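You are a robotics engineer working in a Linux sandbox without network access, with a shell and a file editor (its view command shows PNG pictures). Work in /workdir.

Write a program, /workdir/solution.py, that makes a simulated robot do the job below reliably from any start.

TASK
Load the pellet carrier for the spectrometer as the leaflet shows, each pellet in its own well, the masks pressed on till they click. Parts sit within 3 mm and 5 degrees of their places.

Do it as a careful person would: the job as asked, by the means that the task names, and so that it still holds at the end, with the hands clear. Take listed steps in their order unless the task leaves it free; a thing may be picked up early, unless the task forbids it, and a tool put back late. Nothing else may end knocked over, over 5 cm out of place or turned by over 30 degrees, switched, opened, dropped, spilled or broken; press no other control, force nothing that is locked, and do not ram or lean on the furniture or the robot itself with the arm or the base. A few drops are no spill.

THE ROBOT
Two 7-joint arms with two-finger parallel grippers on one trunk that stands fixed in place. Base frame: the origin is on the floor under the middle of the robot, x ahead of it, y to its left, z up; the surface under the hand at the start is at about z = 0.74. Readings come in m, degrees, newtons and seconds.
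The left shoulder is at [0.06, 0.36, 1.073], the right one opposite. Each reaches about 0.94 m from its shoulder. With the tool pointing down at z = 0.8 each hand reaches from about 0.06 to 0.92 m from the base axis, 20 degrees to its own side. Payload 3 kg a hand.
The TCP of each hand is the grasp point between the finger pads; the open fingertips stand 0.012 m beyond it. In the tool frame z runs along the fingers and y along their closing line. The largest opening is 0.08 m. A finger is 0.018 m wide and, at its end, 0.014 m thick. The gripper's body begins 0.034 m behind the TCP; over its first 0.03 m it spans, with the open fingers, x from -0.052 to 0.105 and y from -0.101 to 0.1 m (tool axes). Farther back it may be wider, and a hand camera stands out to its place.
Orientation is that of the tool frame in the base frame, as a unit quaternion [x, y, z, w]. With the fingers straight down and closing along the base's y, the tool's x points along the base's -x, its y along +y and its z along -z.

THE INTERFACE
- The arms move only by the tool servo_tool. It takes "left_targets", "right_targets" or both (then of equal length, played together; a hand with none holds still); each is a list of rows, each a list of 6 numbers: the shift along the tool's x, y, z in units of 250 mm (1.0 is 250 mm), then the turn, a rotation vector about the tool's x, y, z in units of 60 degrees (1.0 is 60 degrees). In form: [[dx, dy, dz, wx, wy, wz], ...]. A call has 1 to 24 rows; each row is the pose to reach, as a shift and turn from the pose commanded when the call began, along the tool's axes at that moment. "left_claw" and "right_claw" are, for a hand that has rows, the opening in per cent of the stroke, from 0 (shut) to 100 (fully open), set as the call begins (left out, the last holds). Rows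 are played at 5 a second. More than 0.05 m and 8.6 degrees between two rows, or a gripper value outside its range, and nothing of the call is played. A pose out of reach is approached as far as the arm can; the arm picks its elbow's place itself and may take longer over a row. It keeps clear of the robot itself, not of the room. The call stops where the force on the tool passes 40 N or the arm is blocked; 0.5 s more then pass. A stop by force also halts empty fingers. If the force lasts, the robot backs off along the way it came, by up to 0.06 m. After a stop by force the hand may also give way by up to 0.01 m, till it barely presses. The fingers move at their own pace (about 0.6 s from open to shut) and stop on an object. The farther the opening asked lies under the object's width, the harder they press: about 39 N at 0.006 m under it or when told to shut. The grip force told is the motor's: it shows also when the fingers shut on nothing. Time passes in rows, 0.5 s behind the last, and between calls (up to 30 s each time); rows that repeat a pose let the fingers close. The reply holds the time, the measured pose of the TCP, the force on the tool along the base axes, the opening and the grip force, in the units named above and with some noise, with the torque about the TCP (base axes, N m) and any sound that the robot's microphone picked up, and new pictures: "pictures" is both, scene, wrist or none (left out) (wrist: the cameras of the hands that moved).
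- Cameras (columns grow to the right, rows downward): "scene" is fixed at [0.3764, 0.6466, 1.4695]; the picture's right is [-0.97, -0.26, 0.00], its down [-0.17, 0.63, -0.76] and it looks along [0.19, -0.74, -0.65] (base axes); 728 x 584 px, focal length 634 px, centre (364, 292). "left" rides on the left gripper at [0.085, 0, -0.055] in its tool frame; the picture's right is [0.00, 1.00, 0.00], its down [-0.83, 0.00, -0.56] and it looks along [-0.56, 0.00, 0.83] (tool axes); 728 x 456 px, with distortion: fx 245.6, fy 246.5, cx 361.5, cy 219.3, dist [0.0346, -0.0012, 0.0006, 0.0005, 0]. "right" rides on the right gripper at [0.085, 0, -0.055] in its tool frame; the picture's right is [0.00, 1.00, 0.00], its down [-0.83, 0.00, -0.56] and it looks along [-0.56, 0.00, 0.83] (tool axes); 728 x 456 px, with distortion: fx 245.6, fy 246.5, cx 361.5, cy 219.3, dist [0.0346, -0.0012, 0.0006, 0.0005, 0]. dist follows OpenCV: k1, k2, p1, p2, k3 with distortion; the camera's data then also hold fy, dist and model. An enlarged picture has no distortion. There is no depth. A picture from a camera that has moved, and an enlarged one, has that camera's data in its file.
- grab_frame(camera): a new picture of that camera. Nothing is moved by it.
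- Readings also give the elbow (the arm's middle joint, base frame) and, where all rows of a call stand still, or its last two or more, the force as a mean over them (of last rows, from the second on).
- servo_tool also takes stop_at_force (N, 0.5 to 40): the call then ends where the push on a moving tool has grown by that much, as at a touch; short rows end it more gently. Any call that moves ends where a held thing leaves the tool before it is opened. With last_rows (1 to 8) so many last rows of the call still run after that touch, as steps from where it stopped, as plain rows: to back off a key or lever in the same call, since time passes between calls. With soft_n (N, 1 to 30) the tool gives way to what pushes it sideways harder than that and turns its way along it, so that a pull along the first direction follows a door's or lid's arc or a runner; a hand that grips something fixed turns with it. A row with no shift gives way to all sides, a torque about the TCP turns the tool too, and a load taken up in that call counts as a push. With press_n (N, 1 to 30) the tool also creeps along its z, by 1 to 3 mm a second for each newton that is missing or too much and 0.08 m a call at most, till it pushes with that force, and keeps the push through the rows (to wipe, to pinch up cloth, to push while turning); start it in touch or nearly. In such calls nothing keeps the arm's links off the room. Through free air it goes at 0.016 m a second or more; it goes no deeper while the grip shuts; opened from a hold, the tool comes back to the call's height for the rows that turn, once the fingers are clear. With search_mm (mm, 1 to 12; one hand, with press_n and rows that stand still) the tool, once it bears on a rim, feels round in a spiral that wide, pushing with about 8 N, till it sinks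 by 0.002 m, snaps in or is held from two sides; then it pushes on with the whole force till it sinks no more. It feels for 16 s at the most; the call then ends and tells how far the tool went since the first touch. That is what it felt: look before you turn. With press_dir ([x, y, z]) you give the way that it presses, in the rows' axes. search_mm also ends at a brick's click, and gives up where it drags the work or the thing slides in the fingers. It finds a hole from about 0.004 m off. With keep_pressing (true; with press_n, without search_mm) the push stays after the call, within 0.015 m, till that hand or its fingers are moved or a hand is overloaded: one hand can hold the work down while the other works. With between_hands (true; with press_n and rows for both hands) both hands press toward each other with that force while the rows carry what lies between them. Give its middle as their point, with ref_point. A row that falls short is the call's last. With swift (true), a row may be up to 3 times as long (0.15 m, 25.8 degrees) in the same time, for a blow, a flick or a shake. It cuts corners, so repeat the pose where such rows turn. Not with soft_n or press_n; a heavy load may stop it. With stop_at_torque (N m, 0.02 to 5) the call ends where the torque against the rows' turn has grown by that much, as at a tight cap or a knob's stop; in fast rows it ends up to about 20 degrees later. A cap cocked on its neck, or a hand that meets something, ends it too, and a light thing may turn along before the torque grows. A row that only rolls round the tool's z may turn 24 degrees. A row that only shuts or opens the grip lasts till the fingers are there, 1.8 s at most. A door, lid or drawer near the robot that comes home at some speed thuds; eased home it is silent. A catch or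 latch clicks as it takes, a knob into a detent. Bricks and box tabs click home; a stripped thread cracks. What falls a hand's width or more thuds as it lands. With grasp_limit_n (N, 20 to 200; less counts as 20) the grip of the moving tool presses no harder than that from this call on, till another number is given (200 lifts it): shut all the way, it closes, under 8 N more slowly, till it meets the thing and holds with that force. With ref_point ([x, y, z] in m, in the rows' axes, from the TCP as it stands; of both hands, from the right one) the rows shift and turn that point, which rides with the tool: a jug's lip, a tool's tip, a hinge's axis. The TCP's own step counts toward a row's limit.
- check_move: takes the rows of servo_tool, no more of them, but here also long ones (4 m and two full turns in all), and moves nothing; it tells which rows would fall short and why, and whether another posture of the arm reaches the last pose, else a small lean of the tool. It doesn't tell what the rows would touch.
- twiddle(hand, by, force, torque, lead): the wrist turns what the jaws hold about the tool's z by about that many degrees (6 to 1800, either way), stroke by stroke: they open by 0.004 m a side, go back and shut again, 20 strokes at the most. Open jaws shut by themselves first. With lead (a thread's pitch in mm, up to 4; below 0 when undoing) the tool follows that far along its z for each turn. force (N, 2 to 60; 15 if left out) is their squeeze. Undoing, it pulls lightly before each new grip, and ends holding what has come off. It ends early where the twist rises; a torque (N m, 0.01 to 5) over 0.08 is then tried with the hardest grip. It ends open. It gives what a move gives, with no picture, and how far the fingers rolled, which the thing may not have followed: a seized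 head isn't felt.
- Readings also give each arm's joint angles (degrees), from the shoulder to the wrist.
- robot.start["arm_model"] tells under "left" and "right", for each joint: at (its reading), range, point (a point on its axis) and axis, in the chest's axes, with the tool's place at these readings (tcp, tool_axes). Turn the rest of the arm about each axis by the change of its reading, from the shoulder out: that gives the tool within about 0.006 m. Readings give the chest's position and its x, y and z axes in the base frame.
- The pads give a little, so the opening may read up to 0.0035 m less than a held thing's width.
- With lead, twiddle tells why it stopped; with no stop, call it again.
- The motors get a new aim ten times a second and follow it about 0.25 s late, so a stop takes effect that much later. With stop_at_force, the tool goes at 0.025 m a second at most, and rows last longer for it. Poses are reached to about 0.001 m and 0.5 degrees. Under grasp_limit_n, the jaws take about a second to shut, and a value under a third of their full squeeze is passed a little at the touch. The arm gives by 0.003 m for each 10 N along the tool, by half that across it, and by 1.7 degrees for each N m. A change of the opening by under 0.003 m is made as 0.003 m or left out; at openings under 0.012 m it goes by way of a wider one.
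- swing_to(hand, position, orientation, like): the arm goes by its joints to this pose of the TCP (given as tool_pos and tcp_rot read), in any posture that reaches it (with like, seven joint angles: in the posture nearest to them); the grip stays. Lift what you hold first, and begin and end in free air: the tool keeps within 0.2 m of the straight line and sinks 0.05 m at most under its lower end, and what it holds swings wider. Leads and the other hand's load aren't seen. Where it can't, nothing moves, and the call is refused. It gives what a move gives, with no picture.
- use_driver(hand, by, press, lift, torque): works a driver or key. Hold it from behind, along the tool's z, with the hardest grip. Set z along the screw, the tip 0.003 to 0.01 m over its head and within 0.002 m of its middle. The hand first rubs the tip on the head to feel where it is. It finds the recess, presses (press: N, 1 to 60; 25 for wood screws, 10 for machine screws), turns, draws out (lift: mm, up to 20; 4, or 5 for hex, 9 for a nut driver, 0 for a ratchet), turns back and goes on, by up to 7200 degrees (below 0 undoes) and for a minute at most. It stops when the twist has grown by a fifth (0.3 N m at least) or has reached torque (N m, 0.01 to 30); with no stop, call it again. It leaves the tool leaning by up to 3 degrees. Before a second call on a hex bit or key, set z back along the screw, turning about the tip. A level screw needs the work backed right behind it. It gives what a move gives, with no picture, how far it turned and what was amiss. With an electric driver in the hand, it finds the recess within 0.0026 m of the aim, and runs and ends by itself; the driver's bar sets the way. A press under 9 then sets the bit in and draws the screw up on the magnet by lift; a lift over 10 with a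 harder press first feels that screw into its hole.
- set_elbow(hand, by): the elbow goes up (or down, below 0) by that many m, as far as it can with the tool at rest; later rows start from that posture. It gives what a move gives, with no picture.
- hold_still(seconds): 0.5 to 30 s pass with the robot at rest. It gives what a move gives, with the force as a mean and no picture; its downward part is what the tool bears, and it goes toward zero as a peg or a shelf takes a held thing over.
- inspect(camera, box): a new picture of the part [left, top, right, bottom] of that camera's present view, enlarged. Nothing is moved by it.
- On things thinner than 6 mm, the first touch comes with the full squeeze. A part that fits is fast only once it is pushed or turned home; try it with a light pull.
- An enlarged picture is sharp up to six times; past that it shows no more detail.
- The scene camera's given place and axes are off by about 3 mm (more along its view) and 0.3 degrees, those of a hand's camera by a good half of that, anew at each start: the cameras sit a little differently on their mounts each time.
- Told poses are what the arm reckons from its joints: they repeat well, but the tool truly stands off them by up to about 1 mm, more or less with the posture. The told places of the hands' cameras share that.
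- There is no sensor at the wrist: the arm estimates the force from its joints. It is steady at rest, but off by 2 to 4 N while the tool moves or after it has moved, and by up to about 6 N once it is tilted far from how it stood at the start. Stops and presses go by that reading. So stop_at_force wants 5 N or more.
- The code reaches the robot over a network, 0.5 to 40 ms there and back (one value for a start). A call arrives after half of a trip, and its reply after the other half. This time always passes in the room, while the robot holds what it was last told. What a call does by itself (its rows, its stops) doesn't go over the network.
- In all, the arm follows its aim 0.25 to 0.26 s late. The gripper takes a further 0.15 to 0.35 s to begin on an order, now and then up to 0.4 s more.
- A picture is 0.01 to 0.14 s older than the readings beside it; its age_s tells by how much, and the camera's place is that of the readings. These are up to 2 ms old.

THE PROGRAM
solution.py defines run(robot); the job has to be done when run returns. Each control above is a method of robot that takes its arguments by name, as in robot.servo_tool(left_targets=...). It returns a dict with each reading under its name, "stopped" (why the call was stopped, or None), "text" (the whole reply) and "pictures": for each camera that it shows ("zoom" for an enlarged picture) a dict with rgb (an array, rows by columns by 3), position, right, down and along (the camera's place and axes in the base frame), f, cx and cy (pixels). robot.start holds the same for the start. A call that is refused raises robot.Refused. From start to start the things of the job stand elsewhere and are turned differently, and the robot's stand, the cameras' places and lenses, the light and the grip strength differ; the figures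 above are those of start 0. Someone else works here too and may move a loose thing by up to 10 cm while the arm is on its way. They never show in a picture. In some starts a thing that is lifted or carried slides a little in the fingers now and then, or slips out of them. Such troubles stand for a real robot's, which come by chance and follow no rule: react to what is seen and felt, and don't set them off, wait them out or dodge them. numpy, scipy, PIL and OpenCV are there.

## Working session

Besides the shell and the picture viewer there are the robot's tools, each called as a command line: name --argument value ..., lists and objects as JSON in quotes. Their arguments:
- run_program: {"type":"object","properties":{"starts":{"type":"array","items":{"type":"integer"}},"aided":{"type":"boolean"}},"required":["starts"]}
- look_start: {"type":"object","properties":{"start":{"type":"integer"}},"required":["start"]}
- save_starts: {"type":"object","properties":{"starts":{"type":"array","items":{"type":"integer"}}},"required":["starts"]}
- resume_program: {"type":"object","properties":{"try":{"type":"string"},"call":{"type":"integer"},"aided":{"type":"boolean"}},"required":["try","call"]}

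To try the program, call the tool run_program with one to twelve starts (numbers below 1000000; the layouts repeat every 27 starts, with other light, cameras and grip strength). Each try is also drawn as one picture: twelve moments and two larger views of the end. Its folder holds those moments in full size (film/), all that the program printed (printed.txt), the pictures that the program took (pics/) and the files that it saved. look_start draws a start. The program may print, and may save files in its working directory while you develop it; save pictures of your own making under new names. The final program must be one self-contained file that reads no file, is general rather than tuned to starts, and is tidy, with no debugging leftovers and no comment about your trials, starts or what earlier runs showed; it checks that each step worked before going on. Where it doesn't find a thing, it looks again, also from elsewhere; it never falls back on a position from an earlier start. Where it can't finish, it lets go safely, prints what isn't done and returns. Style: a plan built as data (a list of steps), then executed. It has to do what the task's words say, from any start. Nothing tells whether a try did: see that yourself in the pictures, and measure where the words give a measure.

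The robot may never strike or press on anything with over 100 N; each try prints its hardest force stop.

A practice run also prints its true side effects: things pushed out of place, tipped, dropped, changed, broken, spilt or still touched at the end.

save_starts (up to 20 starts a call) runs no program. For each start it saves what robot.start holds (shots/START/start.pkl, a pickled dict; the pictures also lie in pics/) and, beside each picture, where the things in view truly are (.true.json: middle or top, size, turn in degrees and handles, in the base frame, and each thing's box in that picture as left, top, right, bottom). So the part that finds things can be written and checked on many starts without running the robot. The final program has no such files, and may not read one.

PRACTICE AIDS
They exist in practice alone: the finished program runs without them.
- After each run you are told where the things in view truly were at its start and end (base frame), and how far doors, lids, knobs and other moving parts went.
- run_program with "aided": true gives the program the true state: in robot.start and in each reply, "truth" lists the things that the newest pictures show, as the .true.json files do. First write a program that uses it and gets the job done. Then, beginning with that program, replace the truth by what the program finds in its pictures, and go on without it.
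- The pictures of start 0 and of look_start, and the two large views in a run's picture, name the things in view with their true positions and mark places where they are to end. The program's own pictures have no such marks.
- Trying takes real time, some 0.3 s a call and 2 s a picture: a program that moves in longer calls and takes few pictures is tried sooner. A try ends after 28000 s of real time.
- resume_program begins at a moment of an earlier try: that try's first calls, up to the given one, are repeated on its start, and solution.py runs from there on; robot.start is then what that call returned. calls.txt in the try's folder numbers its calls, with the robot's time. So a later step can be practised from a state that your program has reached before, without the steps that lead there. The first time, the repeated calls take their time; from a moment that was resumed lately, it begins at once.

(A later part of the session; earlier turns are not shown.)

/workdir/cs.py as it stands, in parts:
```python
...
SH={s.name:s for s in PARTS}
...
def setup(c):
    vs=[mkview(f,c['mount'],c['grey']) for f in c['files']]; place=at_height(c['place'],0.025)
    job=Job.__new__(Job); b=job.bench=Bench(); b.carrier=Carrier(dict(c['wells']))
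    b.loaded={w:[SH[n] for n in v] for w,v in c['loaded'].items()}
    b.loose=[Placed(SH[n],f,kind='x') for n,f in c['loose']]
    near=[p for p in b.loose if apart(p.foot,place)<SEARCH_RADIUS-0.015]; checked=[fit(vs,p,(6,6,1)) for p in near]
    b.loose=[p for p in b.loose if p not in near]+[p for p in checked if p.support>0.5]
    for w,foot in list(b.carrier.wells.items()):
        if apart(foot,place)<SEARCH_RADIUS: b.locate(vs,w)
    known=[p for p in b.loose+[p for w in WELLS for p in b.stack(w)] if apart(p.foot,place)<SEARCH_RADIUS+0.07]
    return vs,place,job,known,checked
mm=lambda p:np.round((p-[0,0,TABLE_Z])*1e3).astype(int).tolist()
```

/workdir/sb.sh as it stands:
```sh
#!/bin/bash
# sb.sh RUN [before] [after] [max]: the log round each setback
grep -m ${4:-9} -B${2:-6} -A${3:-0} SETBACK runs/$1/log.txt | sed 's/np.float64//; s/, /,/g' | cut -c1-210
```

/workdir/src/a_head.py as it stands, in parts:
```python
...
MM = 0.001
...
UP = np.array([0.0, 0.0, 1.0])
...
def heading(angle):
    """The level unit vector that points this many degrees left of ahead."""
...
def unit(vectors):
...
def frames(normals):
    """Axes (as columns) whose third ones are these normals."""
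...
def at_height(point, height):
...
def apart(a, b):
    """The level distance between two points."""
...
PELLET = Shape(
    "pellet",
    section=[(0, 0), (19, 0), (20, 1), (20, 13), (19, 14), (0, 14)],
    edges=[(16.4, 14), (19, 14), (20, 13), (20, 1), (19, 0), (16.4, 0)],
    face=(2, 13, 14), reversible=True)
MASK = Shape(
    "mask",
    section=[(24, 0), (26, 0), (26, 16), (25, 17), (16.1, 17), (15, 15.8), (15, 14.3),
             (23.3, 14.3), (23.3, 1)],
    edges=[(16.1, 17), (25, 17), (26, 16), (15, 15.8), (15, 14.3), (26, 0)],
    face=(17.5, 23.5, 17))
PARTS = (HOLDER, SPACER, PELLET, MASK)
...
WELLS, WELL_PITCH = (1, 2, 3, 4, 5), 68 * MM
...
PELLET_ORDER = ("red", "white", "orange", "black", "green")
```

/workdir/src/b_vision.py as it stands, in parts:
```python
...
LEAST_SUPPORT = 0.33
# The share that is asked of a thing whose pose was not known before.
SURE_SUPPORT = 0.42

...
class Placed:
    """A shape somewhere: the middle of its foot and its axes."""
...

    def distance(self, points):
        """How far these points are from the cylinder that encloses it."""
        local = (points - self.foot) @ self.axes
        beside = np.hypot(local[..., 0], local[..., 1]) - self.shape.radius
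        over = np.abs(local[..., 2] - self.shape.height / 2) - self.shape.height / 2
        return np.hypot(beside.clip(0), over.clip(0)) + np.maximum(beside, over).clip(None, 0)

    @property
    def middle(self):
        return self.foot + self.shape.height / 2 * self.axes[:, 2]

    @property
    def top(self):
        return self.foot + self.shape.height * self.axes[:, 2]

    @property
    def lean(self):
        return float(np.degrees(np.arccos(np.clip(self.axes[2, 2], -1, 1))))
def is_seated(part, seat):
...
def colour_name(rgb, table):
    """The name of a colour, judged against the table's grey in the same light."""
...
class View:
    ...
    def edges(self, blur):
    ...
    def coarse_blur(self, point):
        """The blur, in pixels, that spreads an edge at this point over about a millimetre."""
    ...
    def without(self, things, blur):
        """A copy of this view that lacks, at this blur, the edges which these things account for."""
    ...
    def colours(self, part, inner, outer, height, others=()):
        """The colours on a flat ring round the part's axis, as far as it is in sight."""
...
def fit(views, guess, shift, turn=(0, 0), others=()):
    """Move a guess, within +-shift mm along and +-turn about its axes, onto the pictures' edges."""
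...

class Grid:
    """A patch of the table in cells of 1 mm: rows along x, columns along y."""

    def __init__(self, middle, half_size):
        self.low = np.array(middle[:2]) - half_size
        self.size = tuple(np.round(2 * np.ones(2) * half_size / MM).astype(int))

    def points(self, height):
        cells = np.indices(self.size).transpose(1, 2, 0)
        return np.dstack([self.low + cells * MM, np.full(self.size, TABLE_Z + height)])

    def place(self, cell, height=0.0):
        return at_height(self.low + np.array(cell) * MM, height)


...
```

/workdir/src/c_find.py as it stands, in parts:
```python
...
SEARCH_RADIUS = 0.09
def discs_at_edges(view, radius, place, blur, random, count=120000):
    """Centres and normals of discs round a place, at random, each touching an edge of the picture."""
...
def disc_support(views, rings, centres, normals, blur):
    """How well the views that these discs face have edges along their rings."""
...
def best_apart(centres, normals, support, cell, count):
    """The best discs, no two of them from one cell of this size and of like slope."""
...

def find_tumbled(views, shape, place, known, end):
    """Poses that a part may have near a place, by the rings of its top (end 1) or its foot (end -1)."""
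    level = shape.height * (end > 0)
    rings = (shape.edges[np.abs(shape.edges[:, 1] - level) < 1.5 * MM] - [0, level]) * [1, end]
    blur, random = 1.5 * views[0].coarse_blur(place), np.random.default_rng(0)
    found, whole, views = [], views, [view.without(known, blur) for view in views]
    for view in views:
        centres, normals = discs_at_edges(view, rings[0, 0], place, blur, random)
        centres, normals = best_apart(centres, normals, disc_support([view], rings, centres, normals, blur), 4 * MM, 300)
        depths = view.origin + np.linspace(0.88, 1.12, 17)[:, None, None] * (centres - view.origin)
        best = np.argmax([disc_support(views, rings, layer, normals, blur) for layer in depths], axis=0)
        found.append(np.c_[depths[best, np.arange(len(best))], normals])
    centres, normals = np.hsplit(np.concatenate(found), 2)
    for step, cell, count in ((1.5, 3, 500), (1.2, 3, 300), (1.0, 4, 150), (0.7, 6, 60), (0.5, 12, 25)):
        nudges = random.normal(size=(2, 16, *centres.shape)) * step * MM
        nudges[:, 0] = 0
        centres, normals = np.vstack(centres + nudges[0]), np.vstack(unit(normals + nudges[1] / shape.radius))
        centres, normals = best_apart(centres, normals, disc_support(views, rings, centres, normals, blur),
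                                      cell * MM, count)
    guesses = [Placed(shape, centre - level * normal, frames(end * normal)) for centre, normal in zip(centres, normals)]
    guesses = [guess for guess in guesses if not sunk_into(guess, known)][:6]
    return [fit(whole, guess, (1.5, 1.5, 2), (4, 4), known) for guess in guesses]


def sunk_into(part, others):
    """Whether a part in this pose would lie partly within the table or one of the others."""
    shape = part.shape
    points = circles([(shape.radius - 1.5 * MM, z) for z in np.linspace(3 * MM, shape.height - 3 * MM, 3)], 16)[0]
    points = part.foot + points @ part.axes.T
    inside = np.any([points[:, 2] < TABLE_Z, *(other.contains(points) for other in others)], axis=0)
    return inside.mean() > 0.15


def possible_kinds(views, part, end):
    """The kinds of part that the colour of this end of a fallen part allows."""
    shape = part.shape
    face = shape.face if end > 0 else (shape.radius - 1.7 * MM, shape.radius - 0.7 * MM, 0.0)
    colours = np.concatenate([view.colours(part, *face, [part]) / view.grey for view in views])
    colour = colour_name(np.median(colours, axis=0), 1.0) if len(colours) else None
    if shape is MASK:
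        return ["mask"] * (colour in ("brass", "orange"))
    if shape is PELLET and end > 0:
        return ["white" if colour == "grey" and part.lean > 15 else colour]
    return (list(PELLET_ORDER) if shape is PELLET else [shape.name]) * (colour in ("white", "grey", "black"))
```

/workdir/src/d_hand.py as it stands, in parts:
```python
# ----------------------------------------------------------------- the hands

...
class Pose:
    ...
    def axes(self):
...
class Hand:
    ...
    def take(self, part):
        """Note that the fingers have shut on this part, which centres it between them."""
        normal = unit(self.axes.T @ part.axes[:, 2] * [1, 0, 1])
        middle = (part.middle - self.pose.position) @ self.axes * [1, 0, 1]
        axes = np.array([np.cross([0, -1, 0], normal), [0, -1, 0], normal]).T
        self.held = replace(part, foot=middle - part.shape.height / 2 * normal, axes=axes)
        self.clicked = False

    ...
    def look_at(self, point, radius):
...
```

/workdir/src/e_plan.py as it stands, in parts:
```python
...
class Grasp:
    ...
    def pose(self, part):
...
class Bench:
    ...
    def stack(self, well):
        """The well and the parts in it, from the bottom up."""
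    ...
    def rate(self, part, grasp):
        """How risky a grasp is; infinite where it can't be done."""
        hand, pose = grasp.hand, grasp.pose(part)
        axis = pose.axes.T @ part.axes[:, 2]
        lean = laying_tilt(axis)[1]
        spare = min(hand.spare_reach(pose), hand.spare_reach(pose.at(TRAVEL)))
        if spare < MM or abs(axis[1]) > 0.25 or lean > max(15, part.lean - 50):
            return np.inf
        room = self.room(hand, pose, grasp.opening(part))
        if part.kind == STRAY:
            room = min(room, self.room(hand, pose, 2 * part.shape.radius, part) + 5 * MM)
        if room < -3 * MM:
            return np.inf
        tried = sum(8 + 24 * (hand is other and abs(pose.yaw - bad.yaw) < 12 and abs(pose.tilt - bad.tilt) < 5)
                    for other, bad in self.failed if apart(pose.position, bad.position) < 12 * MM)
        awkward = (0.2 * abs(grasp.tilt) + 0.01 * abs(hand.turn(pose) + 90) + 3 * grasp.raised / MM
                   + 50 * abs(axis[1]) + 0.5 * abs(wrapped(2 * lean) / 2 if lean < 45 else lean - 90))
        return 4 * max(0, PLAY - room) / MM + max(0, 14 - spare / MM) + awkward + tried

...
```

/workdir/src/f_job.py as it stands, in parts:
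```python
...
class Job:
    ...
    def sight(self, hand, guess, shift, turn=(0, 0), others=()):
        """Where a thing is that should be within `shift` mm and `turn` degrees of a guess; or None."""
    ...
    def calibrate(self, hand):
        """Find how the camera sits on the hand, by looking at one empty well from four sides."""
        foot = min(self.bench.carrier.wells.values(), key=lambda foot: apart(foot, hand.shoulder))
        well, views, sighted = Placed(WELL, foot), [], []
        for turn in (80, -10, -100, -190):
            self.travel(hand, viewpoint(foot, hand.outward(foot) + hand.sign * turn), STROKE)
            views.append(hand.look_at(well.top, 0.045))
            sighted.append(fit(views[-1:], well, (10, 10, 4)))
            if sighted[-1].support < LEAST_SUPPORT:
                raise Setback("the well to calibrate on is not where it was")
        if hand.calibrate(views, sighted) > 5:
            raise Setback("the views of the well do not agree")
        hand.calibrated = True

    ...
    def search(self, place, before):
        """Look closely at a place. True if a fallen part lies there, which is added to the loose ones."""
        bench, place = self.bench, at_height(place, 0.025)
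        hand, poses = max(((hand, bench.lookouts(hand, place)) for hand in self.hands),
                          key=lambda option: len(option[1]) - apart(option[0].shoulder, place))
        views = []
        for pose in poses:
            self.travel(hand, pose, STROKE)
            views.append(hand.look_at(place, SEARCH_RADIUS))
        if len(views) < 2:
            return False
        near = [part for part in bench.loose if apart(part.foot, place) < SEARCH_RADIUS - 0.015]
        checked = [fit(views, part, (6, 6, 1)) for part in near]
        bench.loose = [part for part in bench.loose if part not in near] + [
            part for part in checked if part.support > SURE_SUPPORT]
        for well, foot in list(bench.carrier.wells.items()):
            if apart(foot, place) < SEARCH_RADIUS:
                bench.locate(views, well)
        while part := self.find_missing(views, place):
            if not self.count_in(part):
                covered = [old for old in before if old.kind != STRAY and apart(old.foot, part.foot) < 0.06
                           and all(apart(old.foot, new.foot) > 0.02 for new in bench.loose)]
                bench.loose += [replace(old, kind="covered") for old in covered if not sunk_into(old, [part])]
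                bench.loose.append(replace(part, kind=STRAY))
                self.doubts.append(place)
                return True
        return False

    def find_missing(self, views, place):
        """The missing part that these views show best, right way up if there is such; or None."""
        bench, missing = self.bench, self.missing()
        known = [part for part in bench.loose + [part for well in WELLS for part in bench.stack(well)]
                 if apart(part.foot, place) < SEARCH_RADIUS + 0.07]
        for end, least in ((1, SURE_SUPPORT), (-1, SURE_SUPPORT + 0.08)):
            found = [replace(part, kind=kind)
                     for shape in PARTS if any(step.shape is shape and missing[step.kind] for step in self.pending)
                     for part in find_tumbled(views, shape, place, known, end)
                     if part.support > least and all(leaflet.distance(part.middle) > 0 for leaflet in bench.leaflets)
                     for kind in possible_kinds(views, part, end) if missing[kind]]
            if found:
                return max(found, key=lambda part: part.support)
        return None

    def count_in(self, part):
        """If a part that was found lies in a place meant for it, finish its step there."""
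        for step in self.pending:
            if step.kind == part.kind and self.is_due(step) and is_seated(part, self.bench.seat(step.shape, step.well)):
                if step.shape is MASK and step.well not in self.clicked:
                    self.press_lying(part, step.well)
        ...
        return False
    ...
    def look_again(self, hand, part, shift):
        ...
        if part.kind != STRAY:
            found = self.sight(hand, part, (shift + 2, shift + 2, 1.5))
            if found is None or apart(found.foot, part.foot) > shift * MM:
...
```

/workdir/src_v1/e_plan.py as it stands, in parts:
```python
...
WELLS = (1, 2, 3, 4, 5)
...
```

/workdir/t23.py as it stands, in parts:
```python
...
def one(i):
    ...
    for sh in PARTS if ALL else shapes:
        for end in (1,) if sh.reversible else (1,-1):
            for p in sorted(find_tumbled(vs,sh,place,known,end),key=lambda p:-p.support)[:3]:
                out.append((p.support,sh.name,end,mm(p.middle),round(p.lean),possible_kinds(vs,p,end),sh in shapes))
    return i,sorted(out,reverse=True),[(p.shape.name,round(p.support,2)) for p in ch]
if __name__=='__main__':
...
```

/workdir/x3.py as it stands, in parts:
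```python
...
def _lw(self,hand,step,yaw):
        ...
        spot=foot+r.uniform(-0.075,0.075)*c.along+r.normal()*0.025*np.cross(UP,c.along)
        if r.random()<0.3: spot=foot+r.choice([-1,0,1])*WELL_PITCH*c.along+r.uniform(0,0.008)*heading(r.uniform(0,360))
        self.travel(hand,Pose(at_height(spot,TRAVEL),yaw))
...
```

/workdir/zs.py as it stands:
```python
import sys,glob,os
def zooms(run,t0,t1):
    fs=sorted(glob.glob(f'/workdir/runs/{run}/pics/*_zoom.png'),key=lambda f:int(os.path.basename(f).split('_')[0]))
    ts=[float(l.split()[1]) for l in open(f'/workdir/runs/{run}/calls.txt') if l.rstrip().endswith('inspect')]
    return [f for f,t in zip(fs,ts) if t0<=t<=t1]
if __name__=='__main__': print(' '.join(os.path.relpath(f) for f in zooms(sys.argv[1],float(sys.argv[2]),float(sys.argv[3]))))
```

```bash
cd /workdir && python - <<'E'
p='src/b_vision.py'; s=open(p).read()
s=s.replace('''    @property
    def middle(self):
        return self.foot + self.shape.height / 2''','''    def turned_over(self):
        return replace(self, foot=self.top, axes=self.axes * [1, -1, -1])

    def facing(self, direction):
        """The same, with its top towards this direction if both its ends are alike."""
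        return self.turned_over() if self.shape.reversible and self.axes[:, 2] @ direction < 0 else self

    @property
    def middle(self):
        return self.foot + self.shape.height / 2''')
s=s.replace('''class Grid:''','''def confirm(views, part, shift, least):
    """A part on the table, measured anew within `shift` mm; None unless it is there and the right way up."""
    found = fit(views, part, (shift, shift, 1.5))
    if part.shape is MASK and fit(views, part.turned_over(), (shift, shift, 1.5)).support > found.support:
        return None
    return found if found.support > least else None


class Grid:''')
open(p,'w').write(s)

p='src/c_find.py'; s=open(p).read()
a=s.index("def find_tumbled"); b=s.index("def sunk_into")
s=s[:a]+'''def find_discs(views, rings, place, known):
    """Centres and normals of a part's end near a place, by the edges that no known thing accounts for."""
    blur, random = 1.5 * views[0].coarse_blur(place), np.random.default_rng(0)
    views = [view.without(known, blur) for view in views]
    found = []
    for view in views:
        centres, normals = discs_at_edges(view, rings[0, 0], place, blur, random)
        support = disc_support([view], rings, centres, normals, blur)
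        centres, normals = best_apart(centres, normals, support, 4 * MM, 300)
        depths = view.origin + np.linspace(0.88, 1.12, 17)[:, None, None] * (centres - view.origin)
        best = np.argmax([disc_support(views, rings, layer, normals, blur) for layer in depths], axis=0)
        found.append(np.c_[depths[best, np.arange(len(best))], normals])
    centres, normals = np.hsplit(np.concatenate(found), 2)
    for step, cell, count in ((1.5, 3, 500), (1.2, 3, 300), (1.0, 4, 150), (0.7, 6, 60), (0.5, 12, 25)):
        nudges = random.normal(size=(2, 16, *centres.shape)) * step * MM
        nudges[:, 0] = 0
        centres, normals = np.vstack(centres + nudges[0]), np.vstack(unit(normals + nudges[1] / rings.max()))
        support = disc_support(views, rings, centres, normals, blur)
        centres, normals = best_apart(centres, normals, support, cell * MM, count)
    return zip(centres, normals)


def find_tumbled(views, shape, place, known):
    """Poses that a part may have near a place, by the rings of its top and, if they differ, of its foot."""
    found = []
    for level, up in ((shape.height, 1), (0.0, -1))[:1 if shape.reversible else 2]:
        rings = (shape.edges[np.abs(shape.edges[:, 1] - level) < 1.5 * MM] - [0, level]) * [1, up]
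        guesses = [Placed(shape, centre - level * normal, frames(up * normal))
                   for centre, normal in find_discs(views, rings, place, known)]
        guesses = [guess for guess in guesses if not sunk_into(guess, known)][:6]
        found += [fit(views, guess, (1.5, 1.5, 2), (4, 4), known).facing(UP) for guess in guesses]
    return [part for part in found if not sunk_into(part, known)]


'''+s[b:]
a=s.index("def possible_kinds"); b=s.index("# ----------------------------------------------------------------- the hands") if "the hands" in s else len(s)
s=s[:a]+'''def tumbled_kind(views, part):
    """The kind of part that the colours of a fallen part's ends speak for, or None."""
    shape = part.shape
    inner, outer, height = shape.face
    ends = [(inner, outer, height), (inner, outer, 0.0) if shape.reversible else (24.3 * MM, 24.3 * MM, 0.0)]
    seen = [view.colours(part, *end, [part]) / view.grey for view, end in product(views, ends)]
    seen = [colours for colours in seen if len(colours) > 20]
    if not seen:
        return None
    colour = colour_name(np.median(np.concatenate(seen), axis=0), 1.0)
    if shape is MASK:
        return "mask" if colour in ("brass", "orange") else None
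    if shape is not PELLET:
        return shape.name if colour in ("white", "grey", "black") else None
    if min(np.ptp(np.percentile(colours.mean(axis=1), [5, 95])) for colours in seen) > 0.25:
        return None
    return "white" if colour == "grey" and part.lean > 15 else colour


'''+s[b:]
open(p,'w').write(s)

p='src/d_hand.py'; s=open(p).read()
s=s.replace('''        normal = unit(self.axes.T @ part.axes[:, 2] * [1, 0, 1])
''','''        normal = unit(self.axes.T @ part.facing(-self.axes[:, 2]).axes[:, 2] * [1, 0, 1])
''')
open(p,'w').write(s)

p='src/e_plan.py'; s=open(p).read()
s=s.replace("axis = pose.axes.T @ part.axes[:, 2]","axis = pose.axes.T @ part.facing(-pose.axes[:, 2]).axes[:, 2]")
open(p,'w').write(s)

p='src/f_job.py'; s=open(p).read()
s=s.replace("sighted.append(fit(views[-1:], well, (10, 10, 4)))","sighted.append(fit(views[-1:], well, (13, 13, 8)))")
s=s.replace('''        checked = [fit(views, part, (6, 6, 1)) for part in near]
        bench.loose = [part for part in bench.loose if part not in near] + [
            part for part in checked if part.support > SURE_SUPPORT]
''','''        checked = [confirm(views, part, 6, SURE_SUPPORT) for part in near]
        bench.loose = [part for part in bench.loose + checked if part and part not in near]
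''')
s=s.replace('''            if not self.count_in(part):
                covered''','''            if is_seated(part, Placed(part.shape, at_height(part.foot, 0))):
                bench.loose.append(replace(part, axes=np.eye(3)))
            elif not self.count_in(part):
                covered''')
a=s.index('''        """The missing part that these views show best'''); b=s.index("    def count_in")
s=s[:a]+'''        """The missing part that these views show best, or None."""
        bench, missing = self.bench, self.missing()
        known = [part for part in bench.loose + [part for well in WELLS for part in bench.stack(well)]
                 if apart(part.foot, place) < SEARCH_RADIUS + 0.07]
        shapes = [shape for shape in PARTS if any(step.shape is shape and missing[step.kind] for step in self.pending)]
        found = [replace(part, kind=tumbled_kind(views, part))
                 for shape in shapes for part in find_tumbled(views, shape, place, known)
                 if part.support > SURE_SUPPORT and all(sheet.distance(part.middle) > 0 for sheet in bench.leaflets)]
        return max((part for part in found if missing[part.kind]), key=lambda part: part.support, default=None)

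'''+s[b:]
s=s.replace("found = self.sight(hand, part, (shift + 2, shift + 2, 1.5))","found = confirm([hand.look_at(part.middle, part.shape.radius + 0.018)], part, shift + 2, LEAST_SUPPORT)")
open(p,'w').write(s)
E
python - <<'E'
p='/workdir/t23.py'; s=open(p).read()
a=s.index("        for end in"); b=s.index("    return i,")
s=s[:a]+"""        for p in sorted(find_tumbled(vs,sh,place,known),key=lambda p:-p.support)[:4]:
            k=tumbled_kind(vs,p)
            if k in (*PELLET_ORDER,*SH): out.append((p.support,sh.name,0,mm(p.middle),round(p.lean),k,sh in shapes))
"""+s[b:]
s=s.replace("for p in ch]","for p in ch if p]")
open(p,'w').write(s)
p='/workdir/cs.py'; s=open(p).read()
s=s.replace("checked=[fit(vs,p,(6,6,1)) for p in near]","checked=[confirm(vs,p,6,SURE_SUPPORT) for p in near]").replace("if p.support>0.5]","if p]")
open(p,'w').write(s)
E
time python t23.py; python t24.py | sed 's/, /,/g' | cut -c1-140
```

```text
55 017_start12 810.9 {'black': 1} black [597.9,83.8,37.2] lean 175 sup 0.54 ->
59 017_start12 1234.8 {'black': 1} black [596.4,82.8,37.5] lean 171 sup 0.55 ->
72 017_start12 2243.8 {} None -> | 0.72 mask 0 [670,43,9] 180 mask
73 017_start12 2316.8 {} None -> | 0.72 mask 0 [670,43,9] 180 mask
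74 017_start12 2447.7 {} None -> | 0.74 mask 0 [670,43,9] 180 mask
75 017_start12 2647.0 {} None -> | 0.75 mask 0 [670,43,9] 180 mask
88 017_start27 140.4 {'black': 1} black [726.1,-351.0,6.5] lean 0 sup 0.62 -> | 0.19 pellet 0 [655,-316,23] 73 black
99 017_start27 1186.5 {'black': 1} None -> | 0.50 pellet 0 [582,-198,41] 90 black
100 017_start27 1229.5 {'black': 1} None -> | 0.41 pellet 0 [581,-199,42] 89 black
125 017_start28 1647.0 {} None -> | 0.78 mask 0 [712,33,6] 180 mask
127 017_start28 1830.3 {} None -> | 0.74 mask 0 [666,-120,8] 180 mask
128 017_start28 1920.0 {} None -> | 0.77 mask 0 [713,33,7] 180 mask
132 017_start28 2293.9 {} None -> | 0.77 mask 0 [712,33,7] 180 mask
133 019_start6 105.7 {'holder': 1} holder wheel -> | 0.46 holder 0 [460,142,25] 90 holder
134 019_start6 150.2 {'holder': 1} holder flipped -> | 0.66 holder 0 [467,148,15] 179 holder
135 019_start6 212.3 {'white': 1} white wheel -> | 0.51 pellet 0 [484,-351,19] 85 white
136 019_start6 251.3 {'white': 1} white flipped -> | 0.58 pellet 0 [505,-356,7] 0 white
137 019_start6 302.1 {'spacer': 1} spacer wheel -> | 0.56 spacer 0 [444,238,21] 90 spacer
good 41 [(0.43,'p'),(0.49,'h'),(0.49,'m'),(0.5,'m'),(0.51,'h'),(0.51,'h'),(0.51,'h'),(0.51,'h'),(0.52,'h'),(0.52,'h'),(0.53,'h'),(0.53,'h')]
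neg 79 [0.25,0.25,0.26,0.26,0.26,0.27,0.27,0.28,0.29,0.29]
holder [0.48,0.5,0.5,0.5,0.51,0.52,0.53,0.53,0.53,0.54,0.54,0.55,0.55] 13
spacer [0.59,0.65,0.66,0.66,0.66,0.67,0.67,0.67,0.67,0.68,0.68,0.68,0.7,0.7] 19
pellet [0.53,0.57,0.59,0.61,0.61,0.62,0.62,0.62,0.62,0.63,0.63,0.65,0.66,0.66] 19
mask [0.64,0.65,0.65,0.66,0.69,0.71] 6
real	6m55.955s
user	12m56.318s
sys	0m40.620s
```

```bash
cd /workdir && python - <<'E'
p='src/c_find.py'; s=open(p).read()
s=s.replace('''    inner, outer, height = shape.face
    ends = [(inner, outer, height), (inner, outer, 0.0) if shape.reversible else (24.3 * MM, 24.3 * MM, 0.0)]
    seen = [view.colours(part, *end, [part]) / view.grey for view, end in product(views, ends)]
''','''    sole = shape.face[:2] if shape.reversible else shape.radius - np.array([1.6, 0.9]) * MM
    seen = [view.colours(part, *end, [part]) / view.grey for view, end in product(views, (shape.face, (*sole, 0.0)))]
''')
open(p,'w').write(s)
p='src/a_head.py'; s=open(p).read()
s=s.replace("SURE_SUPPORT = 0.42","SURE_SUPPORT = 0.37")
open(p,'w').write(s)
p='src/b_vision.py'; s=open(p).read()
s=s.replace("SURE_SUPPORT = 0.42","SURE_SUPPORT = 0.37")
open(p,'w').write(s)
p='x3.py'; s=open(p).read()
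s=s.replace("if r.random()<0.3: spot=foot+r.choice([-1,0,1])*WELL_PITCH*c.along+r.uniform(0,0.008)*heading(r.uniform(0,360))","if r.random()<0.35: spot=c.wells[r.choice([w for w in WELLS if w!=step.well])]+r.uniform(0,0.004)*heading(r.uniform(0,360))")
open(p,'w').write(s)
E
grep -n "SURE_SUPPORT =" src/*; ./mk.sh dbg.py x3.py
```

```text
src/b_vision.py:6:SURE_SUPPORT = 0.37
```

run_program --starts '[31,38,63,54]'

```text
start 31: the program ran to its end; ended at 2521 s after 1421 calls; force stops 0; side effects: none; picture: runs/020_start31/film.png
truly, at the start (base frame, m): pellet carrier middle [0.643, 0.004, 0.757], turned -90.0 degrees; steel holder middle [0.529, 0.255, 0.755], turned -41.0 degrees; spacer ring middle [0.853, 0.354, 0.749], turned -135.0 degrees; iron ore pellet middle [0.813, -0.201, 0.747], turned 148.0 degrees; steel holder middle [0.641, 0.291, 0.755], turned 89.0 degrees; spacer ring middle [0.732, 0.142, 0.749], turned -123.0 degrees; limestone pellet middle [0.825, -0.379, 0.747], turned -83.0 degrees; steel holder middle [0.918, 0.267, 0.755], turned 126.0 degrees; spacer ring middle [0.671, 0.224, 0.749], turned -9.0 degrees; bauxite pellet middle [0.836, 0.149, 0.747], turned 37.0 degrees; steel holder middle [0.52, 0.103, 0.755], turned -11.0 degrees; spacer ring middle [0.539, -0.013, 0.749], turned 156.0 degrees; manganese ore pellet middle [0.731, -0.174, 0.747], turned -64.0 degrees; steel holder middle [0.74, 0.321, 0.755], turned -58.0 degrees; spacer ring middle [0.755, 0.029, 0.749], turned -24.0 degrees; copper ore pellet middle [0.696, -0.259, 0.747], turned 42.0 degrees
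truly, at the end (base frame, m): pellet carrier middle [0.643, 0.004, 0.757], turned -90.0 degrees; steel holder middle [0.647, 0.063, 0.764], turned -98.0 degrees; spacer ring middle [0.647, -0.141, 0.762], turned -140.0 degrees; iron ore pellet middle [0.647, 0.132, 0.778], turned 94.0 degrees; steel holder middle [0.647, 0.132, 0.764], turned 100.0 degrees; spacer ring middle [0.647, 0.132, 0.762], turned -70.0 degrees; limestone pellet middle [0.647, 0.062, 0.778], turned 105.0 degrees; steel holder middle [0.648, -0.141, 0.764], turned 121.0 degrees; spacer ring middle [0.645, -0.073, 0.762], turned 134.0 degrees; bauxite pellet middle [0.647, -0.005, 0.778], turned 61.0 degrees; steel holder middle [0.646, -0.073, 0.764], turned 22.0 degrees; spacer ring middle [0.647, -0.005, 0.762], turned -169.0 degrees; manganese ore pellet middle [0.646, -0.073, 0.778], turned -95.0 degrees; steel holder middle [0.648, -0.005, 0.764], turned -79.0 degrees; spacer ring middle [0.647, 0.063, 0.762], turned 10.0 degrees; copper ore pellet middle [0.648, -0.141, 0.778], turned 28.0 degrees
holder in well 1: the holder has slipped out of the fingers
spacer in well 1: the spacer has slipped out of the fingers
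spacer in well 2: the spacer has slipped out of the fingers
red pellet in well 1: the pellet is not where it was
red pellet in well 1: well 1 is not where it was
white pellet in well 2: the pellet has slipped out of the fingers
orange pellet in well 3: the pellet has slipped out of the fingers
orange pellet in well 3: the pellet has slipped out of the fingers
mask in well 1: the mask has slipped out of the fingers
mask in well 2: the mask has slipped out of the fingers
The carrier is loaded.

start 38: the program ran to its end; ended at 1652 s after 901 calls; force stops 0; side effects: none; picture: runs/020_start38/film.png
truly, at the start (base frame, m): pellet carrier middle [0.643, 0.054, 0.757], turned -90.0 degrees; steel holder middle [0.519, 0.23, 0.755], turned -150.0 degrees; spacer ring middle [0.436, 0.292, 0.749], turned -168.0 degrees; iron ore pellet middle [0.838, -0.229, 0.747], turned 35.0 degrees; steel holder middle [0.62, 0.391, 0.755], turned 171.0 degrees; spacer ring middle [0.841, 0.292, 0.749], turned -94.0 degrees; limestone pellet middle [0.814, 0.049, 0.747], turned 132.0 degrees; steel holder middle [0.741, 0.244, 0.755], turned 5.0 degrees; spacer ring middle [0.93, 0.299, 0.749], turned -113.0 degrees; bauxite pellet middle [0.525, 0.106, 0.747], turned 51.0 degrees; steel holder middle [0.707, 0.373, 0.755], turned 127.0 degrees; spacer ring middle [0.938, 0.398, 0.749], turned 52.0 degrees; manganese ore pellet middle [0.74, -0.003, 0.747], turned -91.0 degrees; steel holder middle [0.73, 0.092, 0.755], turned -85.0 degrees; spacer ring middle [0.815, 0.196, 0.749], turned 81.0 degrees; copper ore pellet middle [0.808, -0.108, 0.747], turned 72.0 degrees
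truly, at the end (base frame, m): pellet carrier middle [0.694, 0.046, 0.757], turned -84.0 degrees; steel holder middle [0.705, -0.03, 0.764], turned 159.0 degrees; spacer ring middle [0.682, 0.173, 0.762], turned -130.0 degrees; iron ore pellet middle [0.768, 0.099, 0.747], turned 170.0 degrees; steel holder middle [0.69, 0.104, 0.764], turned -60.0 degrees; spacer ring middle [0.7, 0.037, 0.762], turned -46.0 degrees; limestone pellet middle [0.814, 0.049, 0.747], turned 132.0 degrees; steel holder middle [0.699, 0.037, 0.764], turned 32.0 degrees; spacer ring middle [0.705, -0.03, 0.762], turned -99.0 degrees; bauxite pellet middle [0.525, 0.106, 0.747], turned 51.0 degrees; steel holder middle [0.682, 0.172, 0.764], turned 139.0 degrees; spacer ring middle [0.712, -0.098, 0.762], turned 53.0 degrees; manganese ore pellet middle [0.762, -0.003, 0.747], turned -89.0 degrees; steel holder middle [0.713, -0.098, 0.764], turned -14.0 degrees; spacer ring middle [0.689, 0.104, 0.762], turned 115.0 degrees; copper ore pellet middle [0.808, -0.108, 0.747], turned 72.0 degrees
holder in well 1: the holder has slipped out of the fingers
spacer in well 1: the spacer has slipped out of the fingers
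spacer in well 1: the spacer has slipped out of the fingers
red pellet in well 1: the pellet has slipped out of the fingers
red pellet in well 1: the fingers did not shut on the pellet's width
red pellet in well 1: the fingers did not shut on the pellet's width
red pellet in well 1: the fingers did not shut on the pellet's width
red pellet in well 1: the fingers did not shut on the pellet's width
red pellet in well 1: the fingers did not shut on the pellet's width
red pellet in well 1: the fingers did not shut on the pellet's width
red pellet in well 1: the fingers did not shut on the pellet's width
red pellet in well 1: the fingers did not shut on the pellet's width
red pellet in well 1: the fingers did not shut on the pellet's width
Not done: red pellet in well 1

start 63: the program ran to its end; ended at 2159 s after 1198 calls; force stops 0; side effects: none; picture: runs/020_start63/film.png
truly, at the start (base frame, m): pellet carrier middle [0.593, -0.096, 0.757], turned -90.0 degrees; steel holder middle [0.496, 0.149, 0.755], turned 99.0 degrees; spacer ring middle [0.866, 0.161, 0.749], turned 127.0 degrees; iron ore pellet middle [0.747, -0.393, 0.747], turned -133.0 degrees; steel holder middle [0.583, 0.159, 0.755], turned -131.0 degrees; spacer ring middle [0.549, 0.239, 0.749], turned 152.0 degrees; limestone pellet middle [0.44, -0.163, 0.747], turned -114.0 degrees; steel holder middle [0.389, -0.001, 0.755], turned 0.0 degrees; spacer ring middle [0.747, 0.089, 0.749], turned -170.0 degrees; bauxite pellet middle [0.716, 0.163, 0.747], turned 146.0 degrees; steel holder middle [0.697, 0.267, 0.755], turned 161.0 degrees; spacer ring middle [0.892, 0.242, 0.749], turned -33.0 degrees; manganese ore pellet middle [0.714, -0.113, 0.747], turned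 -108.0 degrees; steel holder middle [0.489, -0.085, 0.755], turned -129.0 degrees; spacer ring middle [0.705, -0.193, 0.749], turned -103.0 degrees; copper ore pellet middle [0.774, -0.004, 0.747], turned 66.0 degrees
truly, at the end (base frame, m): pellet carrier middle [0.593, -0.096, 0.757], turned -90.0 degrees; steel holder middle [0.596, -0.038, 0.764], turned 46.0 degrees; spacer ring middle [0.597, -0.172, 0.762], turned 141.0 degrees; iron ore pellet middle [0.598, 0.031, 0.778], turned -98.0 degrees; steel holder middle [0.597, 0.031, 0.764], turned -172.0 degrees; spacer ring middle [0.597, 0.032, 0.762], turned 96.0 degrees; limestone pellet middle [0.596, -0.037, 0.778], turned -126.0 degrees; steel holder middle [0.598, -0.105, 0.764], turned -53.0 degrees; spacer ring middle [0.598, -0.105, 0.762], turned -59.0 degrees; bauxite pellet middle [0.598, -0.105, 0.778], turned 158.0 degrees; steel holder middle [0.596, -0.241, 0.764], turned 179.0 degrees; spacer ring middle [0.596, -0.241, 0.762], turned -46.0 degrees; manganese ore pellet middle [0.597, -0.173, 0.778], turned -123.0 degrees; steel holder middle [0.597, -0.172, 0.764], turned -156.0 degrees; spacer ring middle [0.596, -0.038, 0.762], turned -122.0 degrees; copper ore pellet middle [0.597, -0.242, 0.778], turned 45.0 degrees
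holder in well 1: the holder has slipped out of the fingers
spacer in well 2: the spacer has slipped out of the fingers
spacer in well 3: the spacer has slipped out of the fingers
red pellet in well 1: the pellet has slipped out of the fingers
white pellet in well 2: the pellet has slipped out of the fingers
white pellet in well 2: the pellet has slipped out of the fingers
mask in well 2: the mask has slipped out of the fingers
mask in well 2: the mask has slipped out of the fingers
mask in well 2: the mask has slipped out of the fingers
mask in well 2: no stray part is in sight and in reach
mask in well 2: no stray part is in sight and in reach
mask in well 2: no stray part is in sight and in reach
mask in well 2: no stray part is in sight and in reach
mask in well 2: no stray part is in sight and in reach
mask in well 2: no stray part is in sight and in reach
Not done: mask in well 2

start 54: the program ran to its end; ended at 1555 s after 813 calls; force stops 0; side effects: none; picture: runs/020_start54/film.png
truly, at the start (base frame, m): pellet carrier middle [0.611, -0.157, 0.757], turned -91.0 degrees; steel holder middle [0.735, 0.021, 0.755], turned -115.0 degrees; spacer ring middle [0.682, 0.253, 0.749], turned 162.0 degrees; iron ore pellet middle [0.622, -0.519, 0.747], turned -150.0 degrees; steel holder middle [0.858, 0.13, 0.755], turned 172.0 degrees; spacer ring middle [0.634, 0.148, 0.749], turned 111.0 degrees; limestone pellet middle [0.749, -0.264, 0.747], turned 148.0 degrees; steel holder middle [0.494, 0.193, 0.755], turned 144.0 degrees; spacer ring middle [0.741, -0.091, 0.749], turned -47.0 degrees; bauxite pellet middle [0.72, -0.172, 0.747], turned 63.0 degrees; steel holder middle [0.557, 0.106, 0.755], turned -15.0 degrees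; spacer ring middle [0.712, 0.109, 0.749], turned 0.0 degrees; manganese ore pellet middle [0.727, -0.351, 0.747], turned 152.0 degrees; steel holder middle [0.785, 0.201, 0.755], turned 96.0 degrees; spacer ring middle [0.485, -0.119, 0.749], turned 134.0 degrees; copper ore pellet middle [0.521, -0.009, 0.747], turned 145.0 degrees
truly, at the end (base frame, m): pellet carrier middle [0.662, -0.147, 0.757], turned -74.0 degrees; steel holder middle [0.688, -0.219, 0.764], turned -143.0 degrees; spacer ring middle [0.668, -0.155, 0.762], turned -178.0 degrees; iron ore pellet middle [0.688, -0.22, 0.778], turned -134.0 degrees; steel holder middle [0.707, -0.285, 0.764], turned -28.0 degrees; spacer ring middle [0.649, -0.089, 0.762], turned 154.0 degrees; limestone pellet middle [0.76, -0.26, 0.747], turned 148.0 degrees; steel holder middle [0.629, -0.024, 0.764], turned 104.0 degrees; spacer ring middle [0.689, -0.219, 0.762], turned -56.0 degrees; bauxite pellet middle [0.732, -0.166, 0.747], turned 58.0 degrees; steel holder middle [0.649, -0.089, 0.764], turned 28.0 degrees; spacer ring middle [0.629, -0.025, 0.762], turned 43.0 degrees; manganese ore pellet middle [0.727, -0.351, 0.747], turned 152.0 degrees; steel holder middle [0.668, -0.155, 0.764], turned 132.0 degrees; spacer ring middle [0.707, -0.285, 0.762], turned -56.0 degrees; copper ore pellet middle [0.521, -0.009, 0.747], turned 145.0 degrees
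holder in well 2: the holder has slipped out of the fingers
spacer in well 1: the spacer has slipped out of the fingers
spacer in well 1: the spacer has slipped out of the fingers
spacer in well 1: the spacer has slipped out of the fingers
red pellet in well 1: the pellet has slipped out of the fingers
red pellet in well 1: the fingers did not shut on the pellet's width
red pellet in well 1: the fingers did not shut on the pellet's width
red pellet in well 1: the fingers did not shut on the pellet's width
red pellet in well 1: the fingers did not shut on the pellet's width
red pellet in well 1: the fingers did not shut on the pellet's width
red pellet in well 1: the fingers did not shut on the pellet's width
red pellet in well 1: the fingers did not shut on the pellet's width
red pellet in well 1: the fingers did not shut on the pellet's width
red pellet in well 1: the fingers did not shut on the pellet's width
red pellet in well 1: the fingers did not shut on the pellet's width
red pellet in well 1: the fingers did not shut on the pellet's width
Not done: red pellet in well 1
```

```bash
cd /workdir
for s in 38 54; do sed -n '/INJECT red/,$p' runs/020_start$s/log.txt | grep -E "INJECT|count_in|grip stray|err" | sed 's/, /,/g' | cut -c1-150 | head -14; done; echo; grep -E "INJECT mask|count_in mask|grip stray mask" runs/020_start63/log.txt | sed 's/, /,/g' | cut -c1-150 | head -8; ./sb.sh 020_start31 3 0 | grep -B3 -E "not where" | cut -c1-150
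```

```text
 885.6 INJECT red pellet in well 1 [1.0,-133.0,0.0]
 890.5    c529 l 1 err [0.0,0.0,0.0] at [648.0,48.5,89.7] F [0.9,1.2,0.3] gap 0.0 
 940.9 c559 count_in red [647.7,44.8,38.2] lean 1 sup 0.61
 940.9 c559 grip stray pellet [647.7,44.9,31.2] lean 1 left yaw -143 tilt 0 aside 0 raised 0.0000 risk 20.7
1012.3 c595 count_in red [648.0,44.7,37.9] lean 1 sup 0.61
1012.3 c595 grip stray pellet [648.0,44.8,30.9] lean 1 left yaw 37 tilt 0 aside 0 raised 0.0000 risk 29.8
1086.9 c631 count_in red [648.3,44.3,37.7] lean 1 sup 0.60
1086.9 c631 grip stray pellet [648.4,44.4,30.7] lean 1 left yaw -53 tilt 0 aside 1 raised 0.0000 risk 29.4
1109.3    c635 l 2 err [-7.5,-8.2,2.6] at [653.8,45.8,52.9] F [-14.1,-9.2,7.6] gap 41.5 
1111.3    c637 l 2 err [7.8,8.4,-2.8] at [661.3,54.2,50.1] F [1.3,-0.2,0.2] gap 80.0 
1161.6 c667 count_in red [651.5,47.5,38.0] lean 1 sup 0.65
1161.6 c667 grip stray pellet [651.5,47.6,31.0] lean 1 left yaw -113 tilt 0 aside 1 raised 0.0000 risk 32.3
1232.7 c702 count_in red [663.4,40.9,37.9] lean 1 sup 0.63
1232.7 c702 grip stray pellet [663.4,41.0,30.9] lean 1 left yaw -93 tilt 0 aside 0 raised 0.0000 risk 28.9
 690.7 INJECT red pellet in well 1 [-2.0,-206.0,0.0]
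 695.2    c403 r 1 err [0.0,0.0,0.0] at [614.2,-235.8,90.6] F [-1.2,0.9,-1.3] gap 0.0 
 744.5 c433 count_in red [615.5,-235.9,37.4] lean 9 sup 0.41
 744.5 c433 grip stray pellet [616.4,-236.4,30.4] lean 9 right yaw 148 tilt 0 aside 0 raised 0.0000 risk 22.7
 820.3 c469 count_in red [613.7,-235.0,37.5] lean 0 sup 0.63
 820.3 c469 grip stray pellet [613.7,-235.0,30.5] lean 0 right yaw 108 tilt 0 aside 0 raised 0.0000 risk 28.3
 889.1 c504 count_in red [612.9,-235.4,37.5] lean 0 sup 0.59
 889.1 c504 grip stray pellet [612.9,-235.5,30.5] lean 0 right yaw 68 tilt 0 aside -1 raised 0.0000 risk 35.1
 906.4    c507 r 2 err [-2.7,3.3,0.0] at [623.8,-238.7,48.9] F [-6.8,5.7,-0.7] gap 44.8 
 908.9    c509 r 2 err [3.8,-3.6,0.8] at [627.4,-242.2,49.5] F [0.1,0.5,-1.3] gap 79.9 
 959.7 c539 count_in red [623.0,-236.4,37.4] lean 0 sup 0.62
 959.7 c539 grip stray pellet [623.0,-236.4,30.4] lean 0 right yaw 127 tilt 0 aside -1 raised 0.0000 risk 35.6
 975.2    c542 r 2 err [-2.8,-4.2,-0.1] at [633.1,-231.1,49.1] F [-10.0,-8.4,2.3] gap 45.1 
 977.3    c544 r 2 err [2.5,4.0,0.8] at [635.4,-227.4,49.7] F [0.3,0.2,-1.2] gap 79.9 

1347.2 INJECT mask in well 2 [0.0,-204.0,0.0]
1400.0 c824 count_in mask [605.7,-243.9,42.1] lean 147 sup 0.63
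1400.0 c824 grip stray mask [610.2,-244.7,49.3] lean 147 right yaw -23 tilt -15 aside 0 raised 0.0000 risk 28.9
1483.6 c864 count_in mask [657.6,-346.0,24.8] lean 90 sup 0.37
1483.6 c864 grip stray mask [649.4,-343.6,24.8] lean 90 right yaw 162 tilt -32 aside 0 raised 0.0000 risk 13.1
1611.0 INJECT mask in well 2 [2.0,-136.0,0.0]
1663.8 c964 count_in mask [597.4,-173.1,39.6] lean 180 sup 0.67
1663.8 c964 grip stray mask [597.4,-173.1,48.1] lean 180 right yaw 84 tilt -32 aside 0 raised 0.0000 risk 18.6
 828.5    go r [0.81,-0.2,0.83] 117 0 q [0,60,20,64,-20,59,-97]
 828.5    fit p491 x1 pellet sup 0.68 d [1.8,-1.2,-0.8] lean 0.0 at [813.5,-200.2,-0.8]
 832.5    fit p493 x1 pellet sup 0.03 d [-2.1,0.9,-0.9] lean 0.0 at [811.4,-199.3,-1.8]
 832.5 SETBACK grip Setback('the pellet is not where it was')
--
 916.3 c542 load red pellet in well 1 right 93
 919.4    go r [0.64,0.17,0.83] 93 0 q [23,69,39,55,-40,68,-36]
 919.4    fit p544 x1 spacer sup 0.22 d [10.0,-4.2,3.0] lean 0.0 at [646.6,129.8,16.0]
 919.4 SETBACK load Setback('well 1 is not where it was')
```

```bash
cd /workdir && sed -n '/1663.8 c964 count_in/,$p' runs/020_start63/log.txt | grep -E "count_in|grip stray|SETB|set_down|stopped" | sed 's/, /,/g' | cut -c1-150 | head -9; python mont.py /tmp/m.png 3 0.6 $(python zs.py 020_start31 919 920 | cut -d' ' -f1) $(python zs.py 020_start63 1640 1664 | cut -d' ' -f1) $(python zs.py 020_start63 2130 2160 | awk '{print $NF}')
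```

```text
1663.8 c964 count_in mask [597.4,-173.1,39.6] lean 180 sup 0.67
1663.8 c964 grip stray mask [597.4,-173.1,48.1] lean 180 right yaw 84 tilt -32 aside 0 raised 0.0000 risk 18.6
1682.9 c969 set_down right
1739.9 c1003 count_in mask [475.1,-180.5,26.2] lean 90 sup 0.41
1739.9 c1003 grip stray mask [474.9,-189.0,26.1] lean 90 left yaw -93 tilt -32 aside 0 raised 0.0000 risk 12.1
1770.5    c1012 l 5 err [0.5,0.2,-6.7] at [476.2,-175.5,83.3] F [-0.7,-0.9,-0.2] gap 7.4 {'stopped': 'stopped in row 4 (left hand): the held thing lef
1770.5 SETBACK advance Setback('the mask has slipped out of the fingers')
1815.4 c1041 count_in mask [525.9,-190.1,25.6] lean 90 sup 0.39
1815.4 SETBACK advance Setback('no stray part is in sight and in reach')
```

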